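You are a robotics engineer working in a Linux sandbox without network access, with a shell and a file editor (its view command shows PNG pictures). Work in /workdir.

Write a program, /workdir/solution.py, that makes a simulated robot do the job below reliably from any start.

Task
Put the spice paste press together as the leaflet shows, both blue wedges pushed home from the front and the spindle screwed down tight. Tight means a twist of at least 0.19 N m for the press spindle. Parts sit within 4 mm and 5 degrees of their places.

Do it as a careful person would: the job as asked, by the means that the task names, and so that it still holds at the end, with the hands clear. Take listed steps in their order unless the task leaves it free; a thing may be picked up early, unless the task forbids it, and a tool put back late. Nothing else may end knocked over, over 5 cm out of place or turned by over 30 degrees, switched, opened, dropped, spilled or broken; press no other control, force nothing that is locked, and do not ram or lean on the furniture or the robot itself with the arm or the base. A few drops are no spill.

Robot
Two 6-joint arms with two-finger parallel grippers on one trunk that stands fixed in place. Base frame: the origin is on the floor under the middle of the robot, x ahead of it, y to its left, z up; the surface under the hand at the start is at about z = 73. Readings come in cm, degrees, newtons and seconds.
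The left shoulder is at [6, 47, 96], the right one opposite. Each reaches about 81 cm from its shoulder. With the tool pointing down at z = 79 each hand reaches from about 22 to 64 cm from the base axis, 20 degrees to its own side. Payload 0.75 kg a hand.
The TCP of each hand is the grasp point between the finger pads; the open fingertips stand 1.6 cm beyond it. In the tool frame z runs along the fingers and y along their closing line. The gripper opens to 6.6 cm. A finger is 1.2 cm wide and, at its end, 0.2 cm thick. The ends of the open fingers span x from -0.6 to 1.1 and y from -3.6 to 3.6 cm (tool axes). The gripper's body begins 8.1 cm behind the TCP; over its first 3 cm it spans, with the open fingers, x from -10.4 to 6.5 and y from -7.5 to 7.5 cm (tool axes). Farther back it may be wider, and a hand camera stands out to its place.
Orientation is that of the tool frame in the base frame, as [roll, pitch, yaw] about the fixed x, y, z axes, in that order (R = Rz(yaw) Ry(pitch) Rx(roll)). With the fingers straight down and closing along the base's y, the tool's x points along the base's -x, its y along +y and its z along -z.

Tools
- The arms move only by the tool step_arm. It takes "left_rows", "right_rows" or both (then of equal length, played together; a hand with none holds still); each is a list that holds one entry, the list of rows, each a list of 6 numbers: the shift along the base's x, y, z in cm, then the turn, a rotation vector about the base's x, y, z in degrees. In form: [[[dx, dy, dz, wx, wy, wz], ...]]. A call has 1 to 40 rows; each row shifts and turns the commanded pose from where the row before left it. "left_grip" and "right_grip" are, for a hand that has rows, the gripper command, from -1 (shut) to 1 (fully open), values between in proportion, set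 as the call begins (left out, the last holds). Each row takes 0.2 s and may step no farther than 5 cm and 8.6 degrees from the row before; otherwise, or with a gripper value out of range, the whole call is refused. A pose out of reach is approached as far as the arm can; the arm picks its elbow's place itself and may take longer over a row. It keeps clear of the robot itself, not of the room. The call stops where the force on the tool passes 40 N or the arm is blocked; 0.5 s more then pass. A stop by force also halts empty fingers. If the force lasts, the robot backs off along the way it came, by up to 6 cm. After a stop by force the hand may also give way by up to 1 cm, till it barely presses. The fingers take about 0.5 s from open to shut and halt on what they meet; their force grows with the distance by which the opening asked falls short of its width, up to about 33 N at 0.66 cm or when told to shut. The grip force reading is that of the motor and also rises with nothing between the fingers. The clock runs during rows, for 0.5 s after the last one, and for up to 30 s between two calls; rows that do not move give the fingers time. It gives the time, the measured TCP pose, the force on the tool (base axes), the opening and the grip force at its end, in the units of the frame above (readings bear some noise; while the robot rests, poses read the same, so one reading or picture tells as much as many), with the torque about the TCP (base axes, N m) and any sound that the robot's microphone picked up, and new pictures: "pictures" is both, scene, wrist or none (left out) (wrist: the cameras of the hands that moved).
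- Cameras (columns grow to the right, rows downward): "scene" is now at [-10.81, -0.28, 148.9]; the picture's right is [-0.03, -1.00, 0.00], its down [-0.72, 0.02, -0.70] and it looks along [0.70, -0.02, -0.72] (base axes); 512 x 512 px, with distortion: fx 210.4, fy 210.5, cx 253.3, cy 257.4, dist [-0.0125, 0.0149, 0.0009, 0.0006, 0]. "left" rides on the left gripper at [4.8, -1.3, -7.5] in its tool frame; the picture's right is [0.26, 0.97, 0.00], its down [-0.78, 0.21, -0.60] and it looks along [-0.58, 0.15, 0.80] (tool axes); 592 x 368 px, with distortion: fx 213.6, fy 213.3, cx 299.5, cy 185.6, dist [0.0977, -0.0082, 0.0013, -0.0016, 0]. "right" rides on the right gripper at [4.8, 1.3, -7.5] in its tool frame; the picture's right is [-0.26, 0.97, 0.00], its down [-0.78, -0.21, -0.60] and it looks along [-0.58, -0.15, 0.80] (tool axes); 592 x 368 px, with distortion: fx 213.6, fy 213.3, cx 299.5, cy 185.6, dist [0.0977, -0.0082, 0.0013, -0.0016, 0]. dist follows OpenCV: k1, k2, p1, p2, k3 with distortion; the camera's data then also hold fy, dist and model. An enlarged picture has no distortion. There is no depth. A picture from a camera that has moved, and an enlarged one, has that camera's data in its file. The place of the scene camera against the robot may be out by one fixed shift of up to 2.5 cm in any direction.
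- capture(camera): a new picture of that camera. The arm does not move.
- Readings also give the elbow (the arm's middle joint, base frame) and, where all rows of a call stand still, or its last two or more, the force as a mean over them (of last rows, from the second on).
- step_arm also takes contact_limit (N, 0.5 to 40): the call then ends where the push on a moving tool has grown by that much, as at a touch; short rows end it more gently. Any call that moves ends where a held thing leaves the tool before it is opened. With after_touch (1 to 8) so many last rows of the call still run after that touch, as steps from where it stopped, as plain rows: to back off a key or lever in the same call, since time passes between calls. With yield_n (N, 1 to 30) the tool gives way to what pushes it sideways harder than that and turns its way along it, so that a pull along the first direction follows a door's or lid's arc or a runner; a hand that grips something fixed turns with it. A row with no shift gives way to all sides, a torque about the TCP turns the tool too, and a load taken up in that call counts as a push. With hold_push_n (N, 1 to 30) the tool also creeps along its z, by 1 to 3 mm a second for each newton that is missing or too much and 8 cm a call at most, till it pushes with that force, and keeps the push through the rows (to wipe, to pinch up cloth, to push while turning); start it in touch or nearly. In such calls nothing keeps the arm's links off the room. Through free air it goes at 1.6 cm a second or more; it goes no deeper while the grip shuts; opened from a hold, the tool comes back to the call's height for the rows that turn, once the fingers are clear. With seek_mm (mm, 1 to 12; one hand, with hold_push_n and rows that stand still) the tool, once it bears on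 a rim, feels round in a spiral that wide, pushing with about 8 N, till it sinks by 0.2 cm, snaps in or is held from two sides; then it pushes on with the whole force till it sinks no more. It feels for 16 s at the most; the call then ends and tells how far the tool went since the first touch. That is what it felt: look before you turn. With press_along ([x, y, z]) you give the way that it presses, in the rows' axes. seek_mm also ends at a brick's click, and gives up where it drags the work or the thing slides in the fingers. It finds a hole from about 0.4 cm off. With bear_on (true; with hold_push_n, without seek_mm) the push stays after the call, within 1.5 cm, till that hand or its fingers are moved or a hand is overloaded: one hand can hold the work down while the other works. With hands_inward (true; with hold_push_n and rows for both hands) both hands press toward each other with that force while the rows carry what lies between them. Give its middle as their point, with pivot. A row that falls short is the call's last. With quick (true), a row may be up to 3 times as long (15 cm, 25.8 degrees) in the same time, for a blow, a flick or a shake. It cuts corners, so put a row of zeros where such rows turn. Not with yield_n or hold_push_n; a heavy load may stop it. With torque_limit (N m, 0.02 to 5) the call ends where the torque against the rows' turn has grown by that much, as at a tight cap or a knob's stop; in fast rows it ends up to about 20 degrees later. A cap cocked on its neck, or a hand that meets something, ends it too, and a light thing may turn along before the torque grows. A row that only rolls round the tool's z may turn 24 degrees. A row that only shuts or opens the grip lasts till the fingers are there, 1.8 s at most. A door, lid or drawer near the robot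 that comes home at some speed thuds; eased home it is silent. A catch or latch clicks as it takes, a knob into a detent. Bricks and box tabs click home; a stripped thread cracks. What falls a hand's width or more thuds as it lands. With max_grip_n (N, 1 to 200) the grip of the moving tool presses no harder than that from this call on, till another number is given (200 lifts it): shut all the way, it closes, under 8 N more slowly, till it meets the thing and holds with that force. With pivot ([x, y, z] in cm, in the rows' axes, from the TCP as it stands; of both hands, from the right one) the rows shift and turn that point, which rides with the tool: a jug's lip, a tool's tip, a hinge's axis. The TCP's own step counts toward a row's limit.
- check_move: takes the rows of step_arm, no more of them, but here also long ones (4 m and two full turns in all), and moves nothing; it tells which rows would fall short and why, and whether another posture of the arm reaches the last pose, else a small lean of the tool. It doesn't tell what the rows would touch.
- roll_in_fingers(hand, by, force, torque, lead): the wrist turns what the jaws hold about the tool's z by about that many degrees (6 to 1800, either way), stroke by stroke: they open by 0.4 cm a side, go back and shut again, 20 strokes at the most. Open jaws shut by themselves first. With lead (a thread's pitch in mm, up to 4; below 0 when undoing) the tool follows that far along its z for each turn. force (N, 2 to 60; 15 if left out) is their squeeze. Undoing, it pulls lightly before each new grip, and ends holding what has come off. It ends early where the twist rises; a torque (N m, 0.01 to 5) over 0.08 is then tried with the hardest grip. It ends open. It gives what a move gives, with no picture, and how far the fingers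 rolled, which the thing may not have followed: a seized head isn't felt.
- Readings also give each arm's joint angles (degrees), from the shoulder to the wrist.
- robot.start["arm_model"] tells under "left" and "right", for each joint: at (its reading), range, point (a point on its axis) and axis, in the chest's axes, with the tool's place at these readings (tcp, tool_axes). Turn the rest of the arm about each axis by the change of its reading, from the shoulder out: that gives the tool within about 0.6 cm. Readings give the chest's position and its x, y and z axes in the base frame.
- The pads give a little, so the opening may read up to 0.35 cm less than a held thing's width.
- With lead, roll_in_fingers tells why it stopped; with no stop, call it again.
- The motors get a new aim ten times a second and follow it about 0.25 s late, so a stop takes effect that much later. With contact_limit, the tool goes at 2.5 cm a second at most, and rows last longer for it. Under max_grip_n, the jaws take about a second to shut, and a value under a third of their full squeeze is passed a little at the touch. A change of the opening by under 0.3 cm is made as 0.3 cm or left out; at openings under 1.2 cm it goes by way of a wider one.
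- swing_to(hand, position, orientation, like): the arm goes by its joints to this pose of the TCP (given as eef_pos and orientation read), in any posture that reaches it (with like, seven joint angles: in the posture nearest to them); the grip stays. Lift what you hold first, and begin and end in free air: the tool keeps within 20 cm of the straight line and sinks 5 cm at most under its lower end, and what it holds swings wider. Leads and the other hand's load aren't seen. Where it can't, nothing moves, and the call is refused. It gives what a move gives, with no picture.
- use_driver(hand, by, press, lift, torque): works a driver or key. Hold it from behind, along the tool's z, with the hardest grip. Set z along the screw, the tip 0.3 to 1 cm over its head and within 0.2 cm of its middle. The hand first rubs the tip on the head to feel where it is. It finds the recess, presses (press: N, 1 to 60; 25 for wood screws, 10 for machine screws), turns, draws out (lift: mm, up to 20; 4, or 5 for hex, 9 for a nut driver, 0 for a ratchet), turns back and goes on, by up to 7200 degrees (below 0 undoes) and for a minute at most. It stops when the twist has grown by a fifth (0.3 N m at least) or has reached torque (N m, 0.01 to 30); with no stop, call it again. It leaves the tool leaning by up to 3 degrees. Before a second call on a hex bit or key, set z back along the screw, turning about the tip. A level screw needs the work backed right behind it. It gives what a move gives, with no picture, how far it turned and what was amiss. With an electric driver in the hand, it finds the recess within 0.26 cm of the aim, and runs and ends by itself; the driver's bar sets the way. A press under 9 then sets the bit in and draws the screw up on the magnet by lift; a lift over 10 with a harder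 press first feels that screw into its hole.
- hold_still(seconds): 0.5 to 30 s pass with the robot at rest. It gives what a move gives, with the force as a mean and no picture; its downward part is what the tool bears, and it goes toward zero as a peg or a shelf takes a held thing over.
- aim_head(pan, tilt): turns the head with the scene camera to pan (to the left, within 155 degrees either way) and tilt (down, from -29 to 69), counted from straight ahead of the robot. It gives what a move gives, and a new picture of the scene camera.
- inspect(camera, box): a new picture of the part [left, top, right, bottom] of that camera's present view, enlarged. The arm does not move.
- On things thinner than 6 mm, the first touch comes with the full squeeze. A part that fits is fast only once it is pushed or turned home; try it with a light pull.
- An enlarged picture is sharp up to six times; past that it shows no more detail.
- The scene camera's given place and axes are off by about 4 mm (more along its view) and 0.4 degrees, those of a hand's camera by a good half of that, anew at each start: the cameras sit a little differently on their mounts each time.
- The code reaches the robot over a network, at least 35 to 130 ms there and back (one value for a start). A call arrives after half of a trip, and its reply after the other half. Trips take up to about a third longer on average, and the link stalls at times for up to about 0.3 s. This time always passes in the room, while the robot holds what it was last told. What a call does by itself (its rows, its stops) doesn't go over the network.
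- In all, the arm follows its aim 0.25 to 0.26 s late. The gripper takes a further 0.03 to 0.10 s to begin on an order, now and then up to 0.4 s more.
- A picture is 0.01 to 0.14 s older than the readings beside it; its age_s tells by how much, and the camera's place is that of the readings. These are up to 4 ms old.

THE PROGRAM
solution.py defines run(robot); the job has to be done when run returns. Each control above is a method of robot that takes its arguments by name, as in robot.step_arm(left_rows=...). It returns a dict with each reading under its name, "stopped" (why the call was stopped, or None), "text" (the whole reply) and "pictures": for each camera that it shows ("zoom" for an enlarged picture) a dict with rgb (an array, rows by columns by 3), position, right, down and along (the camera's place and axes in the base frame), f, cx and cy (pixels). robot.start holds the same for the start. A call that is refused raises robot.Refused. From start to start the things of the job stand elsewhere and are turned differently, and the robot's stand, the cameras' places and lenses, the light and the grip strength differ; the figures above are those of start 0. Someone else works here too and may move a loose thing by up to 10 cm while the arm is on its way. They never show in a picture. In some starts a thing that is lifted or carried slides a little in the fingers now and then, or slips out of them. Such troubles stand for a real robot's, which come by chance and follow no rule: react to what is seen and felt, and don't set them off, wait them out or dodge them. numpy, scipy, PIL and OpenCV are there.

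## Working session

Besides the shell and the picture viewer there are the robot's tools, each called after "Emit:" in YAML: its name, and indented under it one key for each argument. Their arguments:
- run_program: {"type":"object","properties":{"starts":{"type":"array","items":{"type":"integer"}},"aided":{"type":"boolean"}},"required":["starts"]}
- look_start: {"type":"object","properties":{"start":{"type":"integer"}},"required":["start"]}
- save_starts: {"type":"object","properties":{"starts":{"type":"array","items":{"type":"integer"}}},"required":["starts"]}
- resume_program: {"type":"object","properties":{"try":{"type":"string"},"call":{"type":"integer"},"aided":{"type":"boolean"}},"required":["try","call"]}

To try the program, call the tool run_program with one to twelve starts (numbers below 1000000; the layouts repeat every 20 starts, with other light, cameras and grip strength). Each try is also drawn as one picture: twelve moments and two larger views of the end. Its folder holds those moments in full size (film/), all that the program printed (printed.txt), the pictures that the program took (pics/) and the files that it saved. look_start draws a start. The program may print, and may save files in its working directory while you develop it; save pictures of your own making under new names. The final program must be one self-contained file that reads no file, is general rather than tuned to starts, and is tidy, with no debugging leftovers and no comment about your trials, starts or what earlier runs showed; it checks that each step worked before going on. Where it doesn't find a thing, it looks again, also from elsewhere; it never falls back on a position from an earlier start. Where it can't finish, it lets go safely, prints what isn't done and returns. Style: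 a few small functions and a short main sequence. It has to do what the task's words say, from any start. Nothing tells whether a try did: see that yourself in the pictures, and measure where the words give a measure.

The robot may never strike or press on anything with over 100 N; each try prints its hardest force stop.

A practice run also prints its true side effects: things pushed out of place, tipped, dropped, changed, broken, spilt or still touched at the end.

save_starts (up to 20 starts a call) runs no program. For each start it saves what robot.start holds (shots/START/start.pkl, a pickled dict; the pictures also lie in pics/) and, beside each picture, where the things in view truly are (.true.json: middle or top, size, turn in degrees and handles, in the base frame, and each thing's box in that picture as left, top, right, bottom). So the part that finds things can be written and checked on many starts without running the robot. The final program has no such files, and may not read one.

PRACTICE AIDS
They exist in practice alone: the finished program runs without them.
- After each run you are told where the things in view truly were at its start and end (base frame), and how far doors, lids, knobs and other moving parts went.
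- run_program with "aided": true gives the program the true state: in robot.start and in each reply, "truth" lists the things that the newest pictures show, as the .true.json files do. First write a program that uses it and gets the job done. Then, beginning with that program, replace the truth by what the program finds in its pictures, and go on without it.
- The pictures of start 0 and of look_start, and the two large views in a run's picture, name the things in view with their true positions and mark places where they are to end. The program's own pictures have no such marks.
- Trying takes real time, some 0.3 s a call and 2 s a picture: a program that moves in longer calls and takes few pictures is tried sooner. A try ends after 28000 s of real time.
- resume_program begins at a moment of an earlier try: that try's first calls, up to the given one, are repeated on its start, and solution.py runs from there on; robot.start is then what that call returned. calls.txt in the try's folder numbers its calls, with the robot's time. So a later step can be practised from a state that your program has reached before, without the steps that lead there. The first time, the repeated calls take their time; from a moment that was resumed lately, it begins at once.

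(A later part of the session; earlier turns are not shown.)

Emit:
run_program:
  starts: [8,9,10,11,12,13]

```text
start 8: the program ran to its end; ended at 542 s after 387 calls; force stops 0; side effects: none; picture: runs/033_start8/film.png
truly, at the start (base frame, cm): paste press base middle [57.0, 2.0, 80.7], turned -90.0 degrees; mould frame middle [69.2, 37.5, 75.5], turned -90.0 degrees; long divider middle [59.5, 37.5, 75.5], turned -90.0 degrees; short divider middle [53.8, 37.5, 75.5], turned -90.0 degrees; red press block middle [54.3, -19.2, 76.1], turned -5.0 degrees; red press block middle [53.0, -34.0, 76.1], turned -5.0 degrees; black press block middle [53.7, -26.6, 76.1], turned -5.0 degrees; black press block middle [52.4, -41.3, 76.1], turned -5.0 degrees; pressure plate middle [70.5, -31.8, 74.9], turned -95.0 degrees; press beam middle [62.0, -31.0, 74.9], turned -95.0 degrees; locking wedge middle [56.9, 25.0, 74.7], turned -90.0 degrees; locking wedge middle [56.9, 19.8, 74.7], turned -90.0 degrees; press spindle middle [69.5, 22.0, 77.9], turned -90.0 degrees; parts board middle [62.0, -31.0, 73.4], turned -95.0 degrees
truly, at the end (base frame, cm): paste press base middle [35.6, 2.5, 80.7], turned -86.0 degrees; mould frame middle [69.2, 37.5, 75.5], turned -90.0 degrees; long divider middle [59.5, 37.5, 75.5], turned -90.0 degrees; short divider middle [53.8, 37.5, 75.5], turned -90.0 degrees; red press block middle [54.3, -19.2, 76.1], turned -5.0 degrees; red press block middle [53.0, -34.0, 76.1], turned -5.0 degrees; black press block middle [53.7, -26.6, 76.1], turned -5.0 degrees; black press block middle [52.4, -41.3, 76.1], turned -5.0 degrees; pressure plate middle [70.5, -31.8, 74.9], turned -95.0 degrees; press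 beam middle [35.6, 2.5, 85.3], turned -86.0 degrees; locking wedge middle [36.3, -7.5, 87.1], turned -86.0 degrees; locking wedge middle [35.0, 12.5, 87.1], turned -86.0 degrees; press spindle middle [35.6, 2.5, 87.4], turned 135.0 degrees; parts board middle [63.0, 31.5, 75.4], turned -90.0 degrees
Looking again: the right camera does not show what it should
== lost: call 23 t=122s
gone: []
beam:1 wedge:3 wedge:1 spind:1 stopped in row 26 (left hand): the torque grew by the amount asked [  0.47  -2.22   4.23  -1.77  -4.29 194.57] [-0.12, 0.17, 0.01]
195.10071721812125 [-0.19, 0.05, 0.09]
196.064930748549 [0.15, 0.2, 0.13]
197.14172593806006 [0.46, 0.04, 0.08]
197.93149522804293 [-0.04, 0.05, 0.08]
EXC Failed('the left hand found no clear way')

start 9: the program ran to its end; ended at 885 s after 574 calls; force stops 1, the hardest at 40 N; side effects: none; picture: runs/033_start9/film.png
truly, at the start (base frame, cm): paste press base middle [52.0, 7.0, 80.7], turned -90.0 degrees; mould frame middle [64.2, 42.5, 75.5], turned -90.0 degrees; long divider middle [54.5, 42.5, 75.5], turned -90.0 degrees; short divider middle [48.8, 42.5, 75.5], turned -90.0 degrees; red press block middle [49.4, -13.2, 76.1], turned -2.0 degrees; red press block middle [48.9, -28.0, 76.1], turned -2.0 degrees; black press block middle [49.1, -20.6, 76.1], turned -2.0 degrees; black press block middle [48.7, -35.4, 76.1], turned -2.0 degrees; pressure plate middle [66.2, -24.9, 74.9], turned -92.0 degrees; press beam middle [57.7, -24.6, 74.9], turned -92.0 degrees; locking wedge middle [51.9, 30.0, 74.7], turned -90.0 degrees; locking wedge middle [51.9, 24.8, 74.7], turned -90.0 degrees; press spindle middle [64.5, 27.0, 77.9], turned -90.0 degrees; parts board middle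 [57.7, -24.6, 73.4], turned -92.0 degrees
truly, at the end (base frame, cm): paste press base middle [51.4, 7.5, 80.7], turned -91.0 degrees; mould frame middle [64.2, 42.5, 75.5], turned -90.0 degrees; long divider middle [54.5, 42.5, 75.5], turned -90.0 degrees; short divider middle [48.8, 42.5, 75.5], turned -90.0 degrees; red press block middle [49.4, -13.2, 76.1], turned -2.0 degrees; red press block middle [48.9, -28.0, 76.1], turned -2.0 degrees; black press block middle [49.2, -20.6, 76.1], turned -2.0 degrees; black press block middle [48.7, -35.4, 76.1], turned -2.0 degrees; pressure plate middle [66.2, -24.9, 74.9], turned -92.0 degrees; press beam middle [51.4, 7.4, 85.3], turned -91.0 degrees; locking wedge middle [51.3, 17.5, 87.1], turned -91.0 degrees; press spindle middle [51.4, 7.4, 86.6], turned -86.0 degrees
truly, parts that move: lowest towel arm turns from 0 (shut) to 122 (open) degrees: 42 at the start, 42 to 42 on the way, 42 at the end
beam:1   slipped 0.51 0.65 [-0.11 -0.04 -0.34 -2.99 12.27  1.25]
  slipped 0.51 0.67 [ 0.14 -0.05 -0.22 -0.52  7.98  0.88]
  slipped 0.39 0.53 [ 0.59 -0.08 -0.44 -1.34  5.31  2.23]
wedge:5   seat 0.23 free 0.39 [ 0.69 -0.14  0.45 -4.59  2.57 -0.38]
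wedge:1 spind:1 stopped in row 31 (left hand): the held thing left the tool [-1.29 -1.14  2.24  3.3  -1.74 89.24] [-0.16, -0.19, -0.02]
90.13003754139794 [-0.15, -0.14, 0.0]
90.73600564641896 [0.14, 0.11, 0.08]
92.02424613150863 [0.1, 0.15, 0.06]
93.03891906400324 [-0.12, 0.04, 0.06]
Looking again: stopped in row 6 (left hand): the force on the tool passed its limit at 40 N (the readings are from after the stop)
== lost: call 555 t=1307s
gone: []

start 10: the program ran to its end; ended at 491 s after 375 calls; force stops 0; side effects: none; picture: runs/033_start10/film.png
truly, at the start (base frame, cm): paste press base middle [52.0, 7.0, 80.7], turned -90.0 degrees; mould frame middle [64.2, 42.5, 75.5], turned -90.0 degrees; long divider middle [54.5, 42.5, 75.5], turned -90.0 degrees; short divider middle [48.8, 42.5, 75.5], turned -90.0 degrees; red press block middle [48.8, -12.5, 76.1], turned -2.0 degrees; red press block middle [48.3, -27.3, 76.1], turned -2.0 degrees; black press block middle [48.6, -19.9, 76.1], turned -2.0 degrees; black press block middle [48.0, -34.7, 76.1], turned -2.0 degrees; pressure plate middle [65.6, -24.2, 74.9], turned -92.0 degrees; press beam middle [57.1, -23.9, 74.9], turned -92.0 degrees; locking wedge middle [51.9, 30.0, 74.7], turned -90.0 degrees; locking wedge middle [51.9, 24.8, 74.7], turned -90.0 degrees; press spindle middle [64.5, 27.0, 77.9], turned -90.0 degrees
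truly, at the end (base frame, cm): paste press base middle [51.6, 7.0, 80.7], turned -90.0 degrees; mould frame middle [64.2, 42.5, 75.5], turned -90.0 degrees; long divider middle [54.5, 42.5, 75.5], turned -90.0 degrees; short divider middle [48.8, 42.5, 75.5], turned -90.0 degrees; red press block middle [48.8, -12.5, 76.1], turned -2.0 degrees; red press block middle [48.3, -27.3, 76.1], turned -2.0 degrees; black press block middle [48.6, -19.9, 76.1], turned -2.0 degrees; black press block middle [48.0, -34.7, 76.1], turned -2.0 degrees; pressure plate middle [65.6, -24.2, 74.9], turned -92.0 degrees; press beam middle [51.6, 7.1, 85.3], turned -90.0 degrees; locking wedge middle [51.2, -2.9, 87.1], turned -91.0 degrees; locking wedge middle [51.5, 17.1, 87.1], turned -90.0 degrees; press spindle middle [51.6, 7.1, 87.7], turned 142.0 degrees
truly, parts that move: second towel arm turns from 0 (shut) to 122 (open) degrees: 77 at the start, 77 to 77 on the way, 77 at the end; lowest towel arm turns from 0 (shut) to 122 (open) degrees: 42 at the start, 42 to 42 on the way, 42 at the end
beam:1 wedge:2 wedge:1 spind:1 stopped in row 3 (left hand): the torque grew by the amount asked [ -3.17   3.51  -5.91   7.09   6.65 118.46] [0.17, 0.25, -0.05]
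118.59889450100783 [0.16, -0.05, 0.0]
119.54416555084867 [0.26, 0.27, 0.08]
120.85197295797057 [0.27, 0.27, 0.01]
121.69407115663975 [-0.27, -0.19, 0.08]

start 11: the program ran to its end; ended at 525 s after 351 calls; force stops 1, the hardest at 40 N; side effects: none; picture: runs/033_start11/film.png
truly, at the start (base frame, cm): paste press base middle [57.0, 2.0, 80.7], turned -90.0 degrees; mould frame middle [69.2, 37.5, 75.5], turned -90.0 degrees; long divider middle [59.5, 37.5, 75.5], turned -90.0 degrees; short divider middle [53.8, 37.5, 75.5], turned -90.0 degrees; red press block middle [55.2, -17.7, 76.1], turned -7.0 degrees; red press block middle [53.4, -32.4, 76.1], turned -7.0 degrees; black press block middle [54.3, -25.1, 76.1], turned -7.0 degrees; black press block middle [52.5, -39.7, 76.1], turned -7.0 degrees; pressure plate middle [70.9, -30.7, 74.9], turned -97.0 degrees; press beam middle [62.5, -29.7, 74.9], turned -97.0 degrees; locking wedge middle [56.9, 25.0, 74.7], turned -90.0 degrees; locking wedge middle [56.9, 19.8, 74.7], turned -90.0 degrees; press spindle middle [69.5, 22.0, 77.9], turned -90.0 degrees; parts board middle [63.0, 31.5, 75.4], turned -90.0 degrees
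truly, at the end (base frame, cm): paste press base middle [56.8, 2.0, 80.7], turned -90.0 degrees; mould frame middle [69.2, 37.5, 75.5], turned -90.0 degrees; long divider middle [59.5, 37.5, 75.5], turned -90.0 degrees; short divider middle [53.8, 37.5, 75.5], turned -90.0 degrees; red press block middle [55.2, -17.7, 76.1], turned -7.0 degrees; red press block middle [53.4, -32.4, 76.1], turned -7.0 degrees; black press block middle [54.3, -25.1, 76.1], turned -7.0 degrees; black press block middle [52.5, -39.7, 76.1], turned -7.0 degrees; pressure plate middle [70.9, -30.7, 74.9], turned -97.0 degrees; press beam middle [56.8, 1.9, 85.3], turned -90.0 degrees; locking wedge middle [56.8, -7.9, 87.1], turned -90.0 degrees; locking wedge middle [56.9, 11.9, 87.1], turned -90.0 degrees; press spindle middle [56.8, 1.9, 87.7], turned 129.0 degrees
beam:2 wedge:1 wedge:1 spind:2 stopped in row 26 (left hand): the torque grew by the amount asked [ 0.71 -0.38  0.96 -1.64 -1.21 75.03] [0.36, 0.24, -0.09]
74.95575207026076 [-0.27, -0.08, 0.06]
76.27416243013174 [0.2, 0.15, 0.05]
77.58512719169238 [0.21, 0.14, 0.05]
78.29253914469842 [0.5, 0.25, 0.06]
Looking again: stopped in row 6 (left hand): the force on the tool passed its limit at 40 N (the readings are from after the stop)
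== lost: call 309 t=695s
gone: []

start 12: the program ran to its end; ended at 674 s after 647 calls; force stops 1, the hardest at 42 N; side effects: rp wedge0 is still touched; rp base is still touched; picture: runs/033_start12/film.png
truly, at the start (base frame, cm): paste press base middle [52.0, 2.0, 80.7], turned -90.0 degrees; mould frame middle [64.2, 37.5, 75.5], turned -90.0 degrees; long divider middle [54.5, 37.5, 75.5], turned -90.0 degrees; short divider middle [48.8, 37.5, 75.5], turned -90.0 degrees; red press block middle [49.3, -16.4, 76.1], turned 0.0 degrees; red press block middle [49.3, -31.2, 76.1], turned 0.0 degrees; black press block middle [49.3, -23.8, 76.1], turned 0.0 degrees; black press block middle [49.3, -38.6, 76.1], turned 0.0 degrees; pressure plate middle [66.5, -27.5, 74.9], turned -90.0 degrees; press beam middle [58.0, -27.5, 74.9], turned -90.0 degrees; locking wedge middle [51.9, 25.0, 74.7], turned -90.0 degrees; locking wedge middle [51.9, 19.8, 74.7], turned -90.0 degrees; press spindle middle [64.5, 22.0, 77.9], turned -90.0 degrees; parts board middle [58.0, 31.5, 75.4], turned -90.0 degrees; parts board middle [58.0, -27.5, 73.4], turned -90.0 degrees
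truly, at the end (base frame, cm): paste press base middle [34.6, 1.8, 80.7], turned -87.0 degrees; mould frame middle [64.2, 37.5, 75.5], turned -90.0 degrees; long divider middle [54.5, 37.5, 75.5], turned -90.0 degrees; red press block middle [49.3, -16.4, 76.1], turned 0.0 degrees; red press block middle [49.3, -31.2, 76.1], turned 0.0 degrees; black press block middle [49.3, -23.8, 76.1], turned 0.0 degrees; black press block middle [49.3, -38.6, 76.1], turned 0.0 degrees; pressure plate middle [66.5, -27.5, 74.9], turned -90.0 degrees; press beam middle [34.7, 1.8, 85.3], turned -87.0 degrees; locking wedge middle [28.9, -6.7, 83.6], turned -79.0 degrees; press spindle middle [64.5, 22.0, 77.9], turned -90.0 degrees; parts board middle [58.0, -27.5, 73.4], turned -90.0 degrees
truly, parts that move: second towel arm turns from 0 (shut) to 122 (open) degrees: 77 at the start, 77 to 77 on the way, 77 at the end
beam:1 Looking again: the wedge is not where it was
== lost: call 110 t=288s
gone: ['wedge']
  slipped 0.55 0.75 [ 0.09 -0.17 -0.16  0.1  -6.63 -0.58]
  slipped 0.50 0.72 [  0.31  -0.02  -0.18  -0.3  -11.76   0.14]
  slipped 0.49 0.73 [  0.61  -0.01  -0.08  -1.23 -23.01   0.1 ]
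Looking again: the wedge did not go in
== lost: call 373 t=735s
gone: []
Looking again: stopped in row 1 (left hand): the force on the tool passed its limit at 42 N (the readings are from after the stop)
== lost: call 611 t=1042s
gone: ['short divider', 'wedge']
Looking again: the short divider was not found
== lost: call 623 t=1067s
gone: ['short divider', 'wedge']
Looking again: the short divider was not found
== lost: call 635 t=1108s
gone: ['short divider', 'wedge']
Looking again: the short divider was not found
== lost: call 647 t=1148s
EXC Failed('it went wrong again and again')

start 13: the program ran to its end; ended at 457 s after 279 calls; force stops 0; side effects: none; picture: runs/033_start13/film.png
truly, at the start (base frame, cm): paste press base middle [52.0, -3.0, 80.7], turned -90.0 degrees; mould frame middle [64.2, 32.5, 75.5], turned -90.0 degrees; long divider middle [54.5, 32.5, 75.5], turned -90.0 degrees; short divider middle [48.8, 32.5, 75.5], turned -90.0 degrees; red press block middle [49.4, -24.4, 76.1], turned -2.0 degrees; red press block middle [49.0, -39.2, 76.1], turned -2.0 degrees; black press block middle [49.2, -31.8, 76.1], turned -2.0 degrees; black press block middle [48.8, -46.6, 76.1], turned -2.0 degrees; pressure plate middle [66.3, -35.9, 74.9], turned -92.0 degrees; press beam middle [57.8, -35.7, 74.9], turned -92.0 degrees; locking wedge middle [51.9, 20.0, 74.7], turned -90.0 degrees; locking wedge middle [51.9, 14.8, 74.7], turned -90.0 degrees; press spindle middle [64.5, 17.0, 77.9], turned -90.0 degrees; parts board middle [57.8, -35.7, 73.4], turned -92.0 degrees; parts board middle [58.0, 26.5, 75.4], turned -90.0 degrees
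truly, at the end (base frame, cm): paste press base middle [35.6, -1.9, 80.7], turned -83.0 degrees; mould frame middle [64.2, 32.5, 75.5], turned -90.0 degrees; long divider middle [54.5, 32.5, 75.5], turned -90.0 degrees; short divider middle [48.8, 32.5, 75.5], turned -90.0 degrees; red press block middle [49.4, -24.4, 76.1], turned -2.0 degrees; red press block middle [49.0, -39.2, 76.1], turned -2.0 degrees; black press block middle [49.2, -31.8, 76.1], turned -2.0 degrees; black press block middle [48.8, -46.5, 76.1], turned -2.0 degrees; pressure plate middle [66.3, -35.9, 74.9], turned -92.0 degrees; press beam middle [35.6, -2.0, 85.3], turned 97.0 degrees; locking wedge middle [35.9, -12.1, 87.2], turned -77.0 degrees; locking wedge middle [51.9, 14.8, 74.7], turned -90.0 degrees; press spindle middle [64.5, 17.0, 77.9], turned -90.0 degrees
Looking again: stopped in row 17 (right hand): the held thing left the tool
== lost: call 38 t=156s
gone: []
beam:1 wedge:1   seat 0.42 free 0.77 [-0.61  0.06  0.13  0.48 -1.13 -3.38]
Looking again: the wedge is not on its seat
== lost: call 221 t=564s
gone: []
Looking again: stopped in row 8 (right hand): the held thing left the tool
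== lost: call 244 t=630s
gone: ['base', 'wedge']
Looking again: the base was not found
== lost: call 255 t=663s
gone: ['base', 'wedge']
Looking again: the base was not found
== lost: call 263 t=696s
gone: ['base', 'wedge']
Looking again: the base was not found
== lost: call 271 t=728s
gone: ['base', 'wedge']
Looking again: the base was not found
== lost: call 279 t=760s
EXC Failed('it went wrong again and again')
```

```bash
cd /workdir; for s in 8 9 10 11; do echo "-- $s"; awk '/mounted spindle/{p=1} p' runs/033_start$s/log.txt | cut -c1-250 | head -42; done
```

```text
-- 8
== mounted spindle: call 354 t=769s
    look@357 l [0.72/1294] d[ 0.05 -0.12 -0.01 -0.34  0.04  0.14] s[0.27 0.65]
    look@360 l [0.74/1213] d[ 0.01  0.01 -0.01 -0.04  0.05 -0.01] s[0.19 0.45]
    look@365 l [0.75/1138] d[ 0.03 -0.02  0.08 -0.09 -0.12 -0.01] s[0.13 0.29]
  turned [-56.92  40.06  59.4    1.58  79.44  29.1 ] [0.21, 0.47, 0.11] [-1.7  5.   7.3] 4.29
  turned [-56.84  38.77  61.44   0.53  78.35 148.76] [-0.05, -0.08, 0.07] [-10.   16.3 -14. ] 4.32
    look@373 l [0.75/1117] [0.76/1381] d[-0.06  0.04 -0.08  0.17  0.08 -0.01] s[0.09 0.2 ]
stroke 0 4.29 239 [  0.01   0.02   0.2    0.04   0.18 121.  ] [ -0.01  -0.     0.26   0.13   0.1  121.76]
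  turned [-56.86  39.94  60.11   1.25  79.06  28.11] [0.19, 0.09, 0.04] [ 0.8 -2.2  5.4] 4.29
   !! call 378 step_arm ['stopped in row 26 (left hand): the torque grew by the amount asked; the commanded pose is now the measured one']
stopped in row 26 (left hand): the torque grew by the amount asked [  0.47  -2.22   4.23  -1.77  -4.29 194.57] [-0.12, 0.17, 0.01]
195.10071721812125 [-0.19, 0.05, 0.09]
196.064930748549 [0.15, 0.2, 0.13]
197.14172593806006 [0.46, 0.04, 0.08]
197.93149522804293 [-0.04, 0.05, 0.08]
== tight: call 386 t=873s
grip base left at [ 0.25 10.    5.55] x [-0.71  0.   -0.71] z [ 0.71  0.   -0.71] q [ -68.   35.  111.   76.   44. -131.] [-44.  51.  75.  64.  34. -91.] cost 0.90
grip base right at [  0.25 -10.     5.55] x [-0.71  0.   -0.71] z [ 0.71  0.   -0.71] q [ 65.  37. 105. -69.  41. 129.] [ 45.  54.  67. -51.  38.  91.] cost 0.94
Traceback (most recent call last):
  File "solution.py", line 1506, in run
    try: main(robot,spy)
         ~~~~^^^^^^^^^^^
  File "solution.py", line 1523, in run
    persist(cell,slide_base,cell.home); checkpoint(cell,'back')
    ~~~~~~~^^^^^^^^^^^^^^^^^^^^^^^^^^^
  File "solution.py", line 1417, in persist
    return step(cell, *arguments)
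  File "solution.py", line 1187, in slide_base
    drag(cell, cell.arms, at(y=-way[1] * (abs(way[1]) > 1.8)) @ goal)
    ~~~~^^^^^^^^^^^^^^^^^^^^^^^^^^^^^^^^^^^^^^^^^^^^^^^^^^^^^^^^^^^^^
  File "solution.py", line 1159, in drag
    approach(cell, arm, base, G, width)
    ~~~~~~~~^^^^^^^^^^^^^^^^^^^^^^^^^^^
  File "solution.py", line 1122, in approach
    travel(cell, arm, thing.world @ G @ at(z=-FAR))
    ~~~~~~^^^^^^^^^^^^^^^^^^^^^^^^^^^^^^^^^^^^^^^^^
  File "solution.py", line 1099, in travel
    for T in route(cell, arm, goal):
             ~~~~~^^^^^^^^^^^^^^^^^
  File "solution.py", line 1095, in route
    raise Failed(f"the {arm.side} hand found no clear way")
<run_path>.Failed: the left hand found no clear way
-- 9
== mounted spindle: call 414 t=849s
    look@417 l [0.70/1357] d[-0.04 -0.09  0.01 -0.21  0.18 -0.03] s[0.23 0.54]
    look@420 l [0.73/1290] d[ 0.05 -0.02 -0.02 -0.04  0.01  0.02] s[0.17 0.41]
    look@424 l [0.74/1238] d[ 0.    0.   -0.03 -0.05  0.08 -0.02] s[0.13 0.3 ]
  turned [-59.54  38.47  62.56   4.09  78.43  15.68] [0.04, 0.49, 0.11] [ 2.6 -8.4  9.7] 4.31
  turned [-59.41  34.68  70.04   3.04  70.29 135.36] [-0.49, 0.13, 0.03] [-5.3  6.9  0.4] 4.27
    look@432 l [0.74/1215] [0.76/1530] d[0.02 0.01 0.   0.09 0.02 0.12] s[0.1  0.22]
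stroke 0 4.31 237 [ -0.     0.01   0.34  -0.01   0.03 124.98] [ -0.02  -0.02   0.32   0.1   -0.16 124.69]
  turned [-59.81  38.67  62.78   4.85  78.2   13.35] [0.3, 0.39, 0.12] [  3.8 -10.2   9.5] 4.31
  turned [-59.52  34.68  70.44   3.47  70.11 133.79] [-0.89, -0.13, -0.03] [ -7.6  12.5 -10. ] 4.27
    look@441 l [0.74/1206] [0.76/1550] d[-0.01  0.01  0.02 -0.01 -0.01  0.02] s[0.08 0.2 ]
stroke 1 4.31 238 [  -0.02   -0.02    0.12    0.08    0.16 -113.32] [  -0.04   -0.02    0.11    0.02    0.27 -113.78]
  turned [-59.74  39.04  62.57   4.88  78.26  11.91] [0.21, 0.41, 0.1] [ 3.8 -8.6  9.6] 4.31
  turned [-59.71  35.    70.28   3.96  69.94 131.64] [-0.92, 0.0, -0.01] [ -7.7  11.4 -15.1] 4.25
    look@449 l [0.72/1194] [0.75/1520] d[-0.01 -0.01  0.02 -0.    0.03  0.03] s[0.08 0.2 ]
stroke 2 4.31 237 [-0.04 -0.02 -0.09  0.21  0.1   8.83] [-0.03 -0.02 -0.1   0.09  0.1   7.18]
  turned [-59.65  38.87  62.76   4.55  78.21  10.55] [0.28, 0.46, 0.1] [ 3.1 -8.6 10.1] 4.31
  turned [-59.57  35.18  69.99   3.71  70.23 130.97] [-0.32, 0.07, 0.07] [-4.9  8.7  0.8] 4.31
    look@459 l [0.74/1173] [0.74/1507] d[ 0.01 -0.01  0.   -0.03 -0.03 -0.04] s[0.08 0.19]
stroke 3 4.31 238 [ -0.03  -0.02  -0.3    0.16  -0.03 129.24] [ -0.02  -0.03  -0.31   0.19  -0.14 127.68]
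  turned [-59.75  39.17  62.55   4.91  78.39  10.2 ] [0.16, 0.42, 0.11] [ 2.5 -7.1  8.5] 4.31
  turned [-59.77  35.26  70.21   4.36  69.86 130.44] [-0.46, -0.1, 0.01] [-5.9  9.6 -0.4] 4.33
    look@468 l [0.73/1170] [0.76/1507] d[ 0.02  0.03  0.01 -0.01 -0.01  0.12] s[0.06 0.15]
stroke 4 4.31 238 [  -0.02   -0.03   -0.51    0.03    0.22 -110.03] [  -0.02   -0.03   -0.51   -0.01    0.2  -112.54]
  turned [-59.84  39.38  62.55   4.96  77.95   9.26] [0.25, 0.45, 0.13] [ 4.4 -9.3 10. ] 4.31
  turned [-59.75  35.3   70.28   4.19  69.97 127.91] [-0.37, 0.02, 0.34] [-2.5  3.7 -7.6] 4.31
    look@477 l [0.72/1158] [0.75/1481] d[-0.01 -0.    0.01  0.04  0.05  0.02] s[0.09 0.22]
stroke 5 4.31 236 [-0.02 -0.03 -0.7   0.15  0.09 11.37] [-0.04 -0.02 -0.71  0.11  0.1  10.66]
   !! call 480 step_arm ['stopped in row 31 (left hand): the held thing left the tool; the commanded pose is now the measured one']
stopped in row 31 (left hand): the held thing left the tool [-1.29 -1.14  2.24  3.3  -1.74 89.24] [-0.16, -0.19, -0.02]
90.13003754139794 [-0.15, -0.14, 0.0]
90.73600564641896 [0.14, 0.11, 0.08]
92.02424613150863 [0.1, 0.15, 0.06]
93.03891906400324 [-0.12, 0.04, 0.06]
== tight: call 489 t=1175s
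grip base left at [0.   9.75 6.95] x [ 0.    0.71 -0.71] z [ 0.   -0.71 -0.71] q [ -43.   26.  126. -111.   30.  141.] [ -35.   23.  133. -109.   35.  147.] cost 0.90
    look@494 l [0.24/687] d[-0.06 -0.12  0.06  0.19  1.1  -1.12] s[0.31 0.67]
    look@494 l [0.52/674] d[ 1.63 -1.92 -1.6   1.22  0.32 -1.59] s[0.31 0.67]
    look@498 l [0.71/644] d[ 0.51 -0.77 -0.54 -1.41 -0.58  0.5 ] s[0.19 0.45]
    look@503 l [0.68/514] d[ 0.24 -0.28 -0.14 -0.42 -0.3   0.09] s[0.17 0.41]
slid [(array([-0.27, -0.77,  0.33, -0.54, -0.4 , -1.34]), 2.77, array([  7.4, -16.5,  -4.2]))]
  base off [ 1.97 -2.72 -0.   -0.    0.   -2.27]
-- 10
== mounted spindle: call 304 t=611s
    look@307 l [0.72/696] d[ 0.07 -0.08  0.03 -0.27 -0.24 -0.04] s[0.27 0.61]
    look@312 l [0.71/611] d[ 0.01 -0.02  0.   -0.08 -0.06 -0.06] s[0.17 0.34]
    look@317 l [0.72/517] d[-0.    0.01 -0.01  0.01 -0.02  0.02] s[0.15 0.31]
  turned [-56.86  38.57  61.76   2.33  80.15 -32.09] [-0.23, 0.21, 0.06] [ 3.  -4.5  4.9] 4.3
   !! call 320 step_arm ['stopped in row 3 (left hand): the torque grew by the amount asked; the commanded pose is now the measured one']
stopped in row 3 (left hand): the torque grew by the amount asked [ -3.17   3.51  -5.91   7.09   6.65 118.46] [0.17, 0.25, -0.05]
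118.59889450100783 [0.16, -0.05, 0.0]
119.54416555084867 [0.26, 0.27, 0.08]
120.85197295797057 [0.27, 0.27, 0.01]
121.69407115663975 [-0.27, -0.19, 0.08]
== tight: call 328 t=657s
grip base left at [0.   9.7  6.88] x [ 0.    0.87 -0.5 ] z [ 0.   -0.5  -0.87] q [-40.  25. 116. -54.  26.  93.] [-35.  23. 121. -57.  27. 101.] cost 0.61
    look@333 l [0.74/866] d[ 0.12  0.11 -0.04 -0.19 -0.09  0.03] s[0.3  0.65]
    look@336 l [0.75/592] d[-0.03  0.02  0.06 -0.08  0.11 -0.01] s[0.18 0.39]
    look@339 l [0.79/462] d[-0.    0.04  0.02  0.05  0.07  0.01] s[0.15 0.35]
slid [(array([-0.3 , -0.65,  0.17,  0.02, -0.09, -0.67]), 2.75, array([  7.8, -15.8,  -9.3]))]
  base off [-0.34 -0.61 -0.   -0.    0.   -0.77]
grip base left at [0.   9.7  6.88] x [ 0.    0.87 -0.5 ] z [ 0.   -0.5  -0.87] q [-36.  23. 121. -58.  26. 101.] [-24.  43.  81. -38.  48.  89.] cost 0.60
grip base right at [ 0.   -9.72  6.91] x [ 0.   -0.79 -0.61] z [ 0.    0.61 -0.79] q [ 46.  36.  98.  60.  32. -88.] [ 34.  58.  54.  41.  53. -70.] cost 1.15
    look@349 l [0.75/903] d[ 0.05  0.03 -0.03  0.   -0.1  -0.01] s[0.2  0.47]
    look@353 l [0.76/601] d[-0.    0.03  0.04 -0.09  0.1   0.07] s[0.18 0.4 ]
    look@356 l [0.79/464] d[-0.02  0.    0.03 -0.05  0.03 -0.05] s[0.15 0.35]
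    look@359 r [0.74/814] d[ 0.1  -0.02 -0.    0.59  0.02 -0.16] s[0.32 0.71]
    look@361 r [0.70/659] d[ 0.   -0.06  0.07  0.19  0.03  0.14] s[0.16 0.37]
    look@366 r [0.70/500] d[-0.03 -0.02  0.02  0.23  0.15  0.01] s[0.14 0.3 ]
slid [(array([-0.37, -0.31,  0.01,  0.49,  0.37, -0.95]), 2.75, array([-20.9,   8. ,   8.5])), (array([-0.49,  0.27, -0.26, -0.01,  0.38,  0.48]), 2.75, array([-22.8, -14.8,   6.3]))]
  base off [-0.43  0.03 -0.   -0.   -0.   -0.18]
== back: call 373 t=736s
real time 744 {'step_arm': 519, 'capture': 52, 'aim_head': 1, 'inspect': 35}
-- 11
== mounted spindle: call 267 t=591s
    look@270 l [0.67/632] d[ 0.03 -0.15 -0.06 -0.8  -0.08 -0.17] s[0.28 0.64]
    look@273 l [0.66/628] d[-0.    0.01 -0.01 -0.07  0.02 -0.06] s[0.19 0.41]
    look@275 l [0.68/537] d[ 0.    0.    0.03 -0.04  0.07 -0.06] s[0.15 0.31]
   !! call 277 step_arm ['stopped in row 26 (left hand): the torque grew by the amount asked; the commanded pose is now the measured one']
stopped in row 26 (left hand): the torque grew by the amount asked [ 0.71 -0.38  0.96 -1.64 -1.21 75.03] [0.36, 0.24, -0.09]
74.95575207026076 [-0.27, -0.08, 0.06]
76.27416243013174 [0.2, 0.15, 0.05]
77.58512719169238 [0.21, 0.14, 0.05]
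78.29253914469842 [0.5, 0.25, 0.06]
== tight: call 285 t=637s
grip base left at [ 0.25 10.    5.55] x [-0.71  0.   -0.71] z [ 0.71  0.   -0.71] q [ -64.   35.  112.   81.   40. -129.] [-43.  51.  75.  63.  33. -89.] cost 0.90
grip base right at [  0.25 -10.     5.55] x [-0.71  0.   -0.71] z [ 0.71  0.   -0.71] q [ 66.  38. 103. -65.  44. 126.] [ 45.  55.  67. -52.  37.  89.] cost 0.97
    look@290 l [0.73/708] d[ 0.23 -0.11 -0.03 -0.21 -0.32  0.02] s[0.31 0.73]
    look@292 l [0.75/434] d[-0.02 -0.06 -0.01  0.01  0.12  0.06] s[0.17 0.4 ]
    look@294 l [0.72/217] d[ 0.03  0.    0.   -0.03  0.09 -0.05] s[0.13 0.32]
    look@298 r [0.79/813] d[ 0.34  0.21  0.03  0.54 -0.56 -0.59] s[0.36 0.83]
    look@300 r [0.77/582] d[-0.01  0.04 -0.01  0.16  0.08 -0.05] s[0.16 0.37]
    look@303 r [0.76/282] d[ 0.07  0.02 -0.01 -0.01  0.09 -0.15] s[0.13 0.31]
   !! call 305 step_arm ['stops so far: 1, the hardest at 40 N', 'stopped in row 6 (left hand): the force on the tool passed its limit at 40 N (the readings are from after the stop); the commanded pose is now the measured one']
Looking again: stopped in row 6 (left hand): the force on the tool passed its limit at 40 N (the readings are from after the stop)
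== lost: call 309 t=695s
gone: []
grip base left at [ 0.25 10.    5.55] x [-0.71  0.   -0.71] z [ 0.71  0.   -0.71] q [ -64.   35.  111.   80.   40. -128.] [-43.  51.  75.  62.  34. -89.] cost 0.90
grip base right at [  0.25 -10.     5.55] x [-0.71  0.   -0.71] z [ 0.71  0.   -0.71] q [ 65.  38. 103. -66.  43. 127.] [ 45.  54.  68. -52.  36.  89.] cost 0.93
    look@326 l [0.73/776] d[ 0.04 -0.1  -0.02 -0.04 -0.22 -0.07] s[0.18 0.44]
    look@328 l [0.74/448] d[-0.01  0.01  0.01 -0.23  0.12  0.02] s[0.16 0.38]
    look@330 l [0.71/208] d[-0.02 -0.05 -0.    0.06 -0.   -0.02] s[0.13 0.32]
    look@335 r [0.78/828] d[ 0.08 -0.06 -0.03 -0.02 -0.37 -0.05] s[0.18 0.42]
    look@337 r [0.77/577] d[-0.04  0.04  0.   -0.01  0.1  -0.14] s[0.15 0.35]
    look@340 r [0.75/289] d[ 0.04  0.02 -0.03  0.1   0.03 -0.07] s[0.13 0.31]
slid [(array([-0.14, -0.06, -0.2 ,  0.13,  0.1 , -0.14]), 2.18, array([-17.6,  12. ,   8.9])), (array([-0.32,  0.03, -0.13, -0.33,  0.61, -0.06]), 2.18, array([-18.6, -15.2,  10.4]))]
  base off [-0.25 -0.01 -0.    0.   -0.   -0.33]
== back: call 347 t=803s
real time 816 {'step_arm': 562, 'capture': 57, 'aim_head': 2, 'inspect': 38}
```

```bash
cd /workdir; for s in 8 11 14 17 9 10 12 13 15 16 18 19; do echo "-- $s"; grep -E "NO WAY|via|drag|Error|Failed" /tmp/plan_$s.txt | cut -c1-150; done
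```

```text
-- 8
  drag ['left', 'right'] [34.   2.5 73.   0.  -0.  -0. ] 0.3
  via [ 40. -34.  73.   0.   0.   0.]
  drag ['left', 'right'] [56.77  1.07 73.    0.   -0.   -0.04] 1.4
-- 11
  drag ['left', 'right'] [34.   2.5 73.  -0.   0.  -0. ] 0.3
  via [ 40. -34.  73.   0.   0.   0.]
  drag ['left', 'right'] [56.19  2.63 73.   -0.    0.   -0.38] 1.6
-- 14
  drag ['left', 'right'] [34.   2.5 73.   0.  -0.   0. ] 0.3
  via [ 40. -34.  73.   0.   0.   0.]
  drag ['left', 'right'] [57.97  1.14 73.    0.   -0.   -0.08] 1.2
-- 17
  drag ['left', 'right'] [34.   2.5 73.  -0.   0.   0. ] 0.3
  via [ 40. -34.  73.   0.   0.   0.]
  drag ['left', 'right'] [56.32  1.2  73.   -0.   -0.    0.1 ] 1.3
-- 9
  drag ['left', 'right'] [34.    7.67 73.    0.   -0.    0.  ] 0.4
  drag ['right'] [34.   2.5 73.   0.  -0.   0. ] 0.3
  via [ 34. -26.  73.   0.   0.   0.]
  drag ['left'] [34.    7.67 73.    0.   -0.    0.  ] 1.2
  drag ['left', 'right'] [51.9   7.67 73.    0.   -0.   -0.1 ] 1.7
-- 10
  drag ['left', 'right'] [34.    7.52 73.   -0.    0.   -0.  ] 2.2
  drag ['right'] [34.   2.5 73.  -0.   0.  -0. ] 1.5
  via [ 34. -26.  73.   0.   0.   0.]
  drag ['left'] [34.    7.52 73.   -0.    0.   -0.  ] 3.8
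  drag ['left', 'right'] [50.86  7.52 73.    0.   -0.    0.5 ] 2.6
-- 12
  drag ['left', 'right'] [34.   2.5 73.   0.   0.   0. ] 0.5
  via [ 34. -26.  73.   0.   0.   0.]
  drag ['left', 'right'] [51.1   2.06 73.    0.   -0.   -0.23] 1.6
-- 13
  drag ['left', 'right'] [34.   -2.13 73.   -0.    0.    0.  ] 0.9
  drag ['left'] [34.   2.5 73.  -0.   0.   0. ] 0.4
  via [ 34. -34.  73.   0.   0.   0.]
  drag ['right'] [34.   -2.13 73.   -0.    0.    0.  ] 1.0
  drag ['left', 'right'] [52.12 -2.13 73.    0.    0.    0.27] 1.8
-- 15
  drag ['left', 'right'] [34.   2.5 73.  -0.  -0.  -0. ] 1.0
  via [ 40. -26.  73.   0.   0.   0.]
  drag ['left', 'right'] [52.41  1.56 73.    0.   -0.    0.1 ] 1.7
-- 16
  drag ['left', 'right'] [34.   2.5 73.   0.  -0.  -0. ] 0.4
  via [ 34. -26.  73.   0.   0.   0.]
  drag ['left', 'right'] [52.16  1.4  73.   -0.   -0.    0.22] 1.8
-- 18
  drag ['left', 'right'] [34.   2.5 73.   0.  -0.   0. ] 0.4
  via [ 40. -26.  73.   0.   0.   0.]
  drag ['left', 'right'] [52.78  1.41 73.    0.   -0.   -0.32] 1.5
-- 19
  drag ['left', 'right'] [34.   2.5 73.  -0.   0.   0. ] 0.5
  via [ 34. -26.  73.   0.   0.   0.]
  drag ['left', 'right'] [51.23  1.52 73.    0.   -0.   -0.05] 1.8
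```

```bash
cd /workdir; cat dev/calls.py; python3 dev/calls.py 033_start9 424 436 | cut -c1-260; python3 dev/calls.py 033_start11 274 280 | cut -c1-260;  python3 dev/calls.py 033_start8 365 380 | cut -c1-260
```

```text
import pickle,sys,numpy as np
np.set_printoptions(precision=2,suppress=True,linewidth=200)
d=pickle.load(open(f'/workdir/runs/{sys.argv[1]}/calls.pkl','rb'))[0]
a,b=int(sys.argv[2]),int(sys.argv[3]); 
for n,name,k,r in d:
    if a<=n<=b:
        if name in('capture','inspect'): continue
        for s in ('left','right'):
            if s+'_rows' in k or k.get('hand')==s:
                rows=np.array(k[s+'_rows'][0]) if s+'_rows' in k else np.zeros((1,6))
                print(n,name[:5],s[0],len(rows),rows.sum(0),{a:(round(b,2) if isinstance(b,float) else b) for a,b in k.items() if 'rows' not in a},'->',np.array(r[s+'_eef_pos']),np.array(r[s+'_orientation']),'F',np.array(r[s+'_force']),'w',r[s+'_width'],r['stopped'] or '')
425 step_ l 1 [0 0 0 0 0 0] {'left_grip': -1.0} -> [34.27  2.22 90.26] [ 178.1    2.1 -136.6] F [-6.   8.8  0.3] w 4.31 
426 step_ l 40 [   0.14    0.1    -1.24    5.71    0.98 -119.71] {'torque_limit': 0.27} -> [34.06  2.05 90.13] [176.   -0.6 104. ] F [ 2.6 -8.4  9.7] w 4.31 
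427 step_ l 39 [  -0.57   -0.17   -0.05   12.47   -6.79 -119.07] {'torque_limit': 0.27} -> [33.7   2.12 89.8 ] [178.6  -5.6 -15.6] F [-5.3  6.9  0.4] w 4.27 
428 step_ l 1 [0 0 0 0 0 0] {'left_grip': 1.0} -> [33.7   2.22 89.83] [178.9  -5.3 -16.6] F [-5.9  8.6 -1.5] w 6.56 
429 step_ l 32 [  0.4    0.33  -0.05 -19.11  15.16 240.92] {} -> [34.1   2.47 90.23] [ 177.6    2.2 -134.3] F [-9.5 13.5 -2.9] w 6.56 
430 step_ l 3 [ 0.02 -0.33 -0.15 -0.19 -0.73 -0.31] {} -> [34.35  2.24 90.03] [ 178.3    2.2 -134.3] F [-2.7  3.   1.9] w 6.56 
433 step_ l 3 [-0.09  0.14 -0.01  0.69  0.39 -0.38] {} -> [34.24  2.4  90.  ] [ 177.5    2.7 -134.5] F [-8.7 13.7 -1.6] w 6.56 
434 step_ l 1 [0 0 0 0 0 0] {'left_grip': -1.0} -> [34.26  2.36 90.03] [ 177.6    2.6 -134.5] F [-1.9  3.8  2.6] w 4.31 
435 step_ l 39 [   0.22   -0.07   -0.12    5.1     1.17 -119.59] {'torque_limit': 0.27} -> [34.06  2.08 89.85] [175.3  -0.8 105.9] F [  3.8 -10.2   9.5] w 4.31 
436 step_ l 40 [  -0.56   -0.21    0.92   14.02   -8.33 -118.99] {'torque_limit': 0.27} -> [33.67  2.25 89.6 ] [178.9  -5.7 -14.3] F [ -7.6  12.5 -10. ] w 4.27 
274 step_ l 7 [ 0.04  0.06 -5.47  2.04  1.67  2.39] {} -> [36.28  2.01 90.24] [-179.4    0.9  -92.4] F [ 0.7 -2.7  3.9] w 6.59 
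276 step_ l 1 [0 0 0 0 0 0] {'left_grip': -1.0} -> [36.3   2.03 90.2 ] [-179.6    0.8  -92.3] F [ 0.7 -3.1  8. ] w 4.33 
277 step_ l 39 [   0.29   -0.1     0.1    -2.11   -1.38 -120.04] {'torque_limit': 0.27} -> [36.42  2.04 90.06] [-179.5   -0.7 -166.4] F [  7.1 -10.5   8.8] w 4.29 stopped in row 26 (left hand): the torque grew by the amount asked; the commanded pose is now the
278 step_ l 5 [ 0.    0.    0.   -0.01 -0.01 -1.  ] {} -> [36.4   2.06 90.08] [-179.6   -0.6 -166.4] F [-6.5  9.8 -4.2] w 4.29 
279 step_ l 5 [ 0.    0.    0.   -0.01 -0.01 -1.  ] {} -> [36.41  2.04 90.06] [-179.5   -0.6 -167.7] F [ 1.3 -2.1  1.9] w 4.29 
280 step_ l 5 [ 0.    0.    0.   -0.01 -0.01 -1.  ] {} -> [36.42  2.04 90.06] [-179.5   -0.6 -169. ] F [ 0.9 -2.2  2.8] w 4.29 
366 step_ l 1 [0 0 0 0 0 0] {'left_grip': -1.0} -> [35.89  2.4  90.36] [-179.5    2.2 -147. ] F [  7.5 -12.    6. ] w 4.29 
367 step_ l 40 [   0.12   -0.33   -0.96    5.3    -0.66 -120.07] {'torque_limit': 0.27} -> [35.83  2.19 90.24] [178.1   0.2  93.7] F [-1.7  5.   7.3] w 4.29 
368 step_ l 40 [  -0.39   -0.01    1.94    4.6    -8.89 -115.79] {'torque_limit': 0.27} -> [35.37  2.36 90.39] [179.5  -1.6 -22.4] F [ -9.8  16.9 -14.4] w 4.32 
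369 step_ l 2 [-0.01  0.   -0.    0.22 -0.2  -3.23] {'torque_limit': 0.27} -> [35.38  2.36 90.38] [179.7  -1.5 -25.7] F [-10.   16.3 -14. ] w 4.32 
370 step_ l 1 [0 0 0 0 0 0] {'left_grip': 1.0} -> [35.45  2.07 90.78] [179.2  -2.  -25.9] F [-3.1  6.1 -3.6] w 6.61 
371 step_ l 33 [  0.3    0.3   -2.    -5.73  10.39 240.55] {} -> [35.67  2.25 90.19] [-179.8    2.2 -145.7] F [-7.8 12.5 -2.1] w 6.61 
374 step_ l 4 [-0.06  0.04  0.83 -0.97  0.01  0.02] {} -> [35.44  2.09 90.09] [-179.8    1.4 -145.6] F [ 5.7 -9.5  0.8] w 6.61 
375 step_ l 3 [ 0.17  0.26  0.01  0.55 -0.26 -0.01] {} -> [35.57  2.35 90.1 ] [ 179.8    1.5 -145.7] F [-2.   4.2 -2. ] w 6.61 
376 step_ l 1 [0 0 0 0 0 0] {'left_grip': -1.0} -> [35.6   2.35 90.11] [ 179.8    1.7 -145.7] F [-2.4  3.1 -0.4] w 4.29 
377 step_ l 40 [   0.07   -0.25   -1.04    3.98   -0.65 -119.95] {'torque_limit': 0.27} -> [35.69  2.3  89.98] [178.5   0.2  94.8] F [ 0.8 -2.2  5.4] w 4.29 
378 step_ l 40 [  -0.27   -0.02    0.75    3.73   -6.56 -119.55] {'torque_limit': 0.27} -> [35.38  2.38 90.  ] [178.   -0.4  20.5] F [ 1.9 -3.2  2.1] w 4.29 stopped in row 26 (left hand): the torque grew by the amount asked; the commanded pose is now the measu
379 step_ l 5 [ 0.    0.    0.    0.02 -0.03 -1.  ] {} -> [35.37  2.38 90.01] [178.1  -0.5  19.9] F [-3.   2.8  0.1] w 4.29 
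380 step_ l 5 [ 0.    0.    0.    0.02 -0.03 -1.  ] {} -> [35.37  2.38 90.01] [178.1  -0.6  18.9] F [ 1.5 -2.4 -0.2] w 4.29 
```

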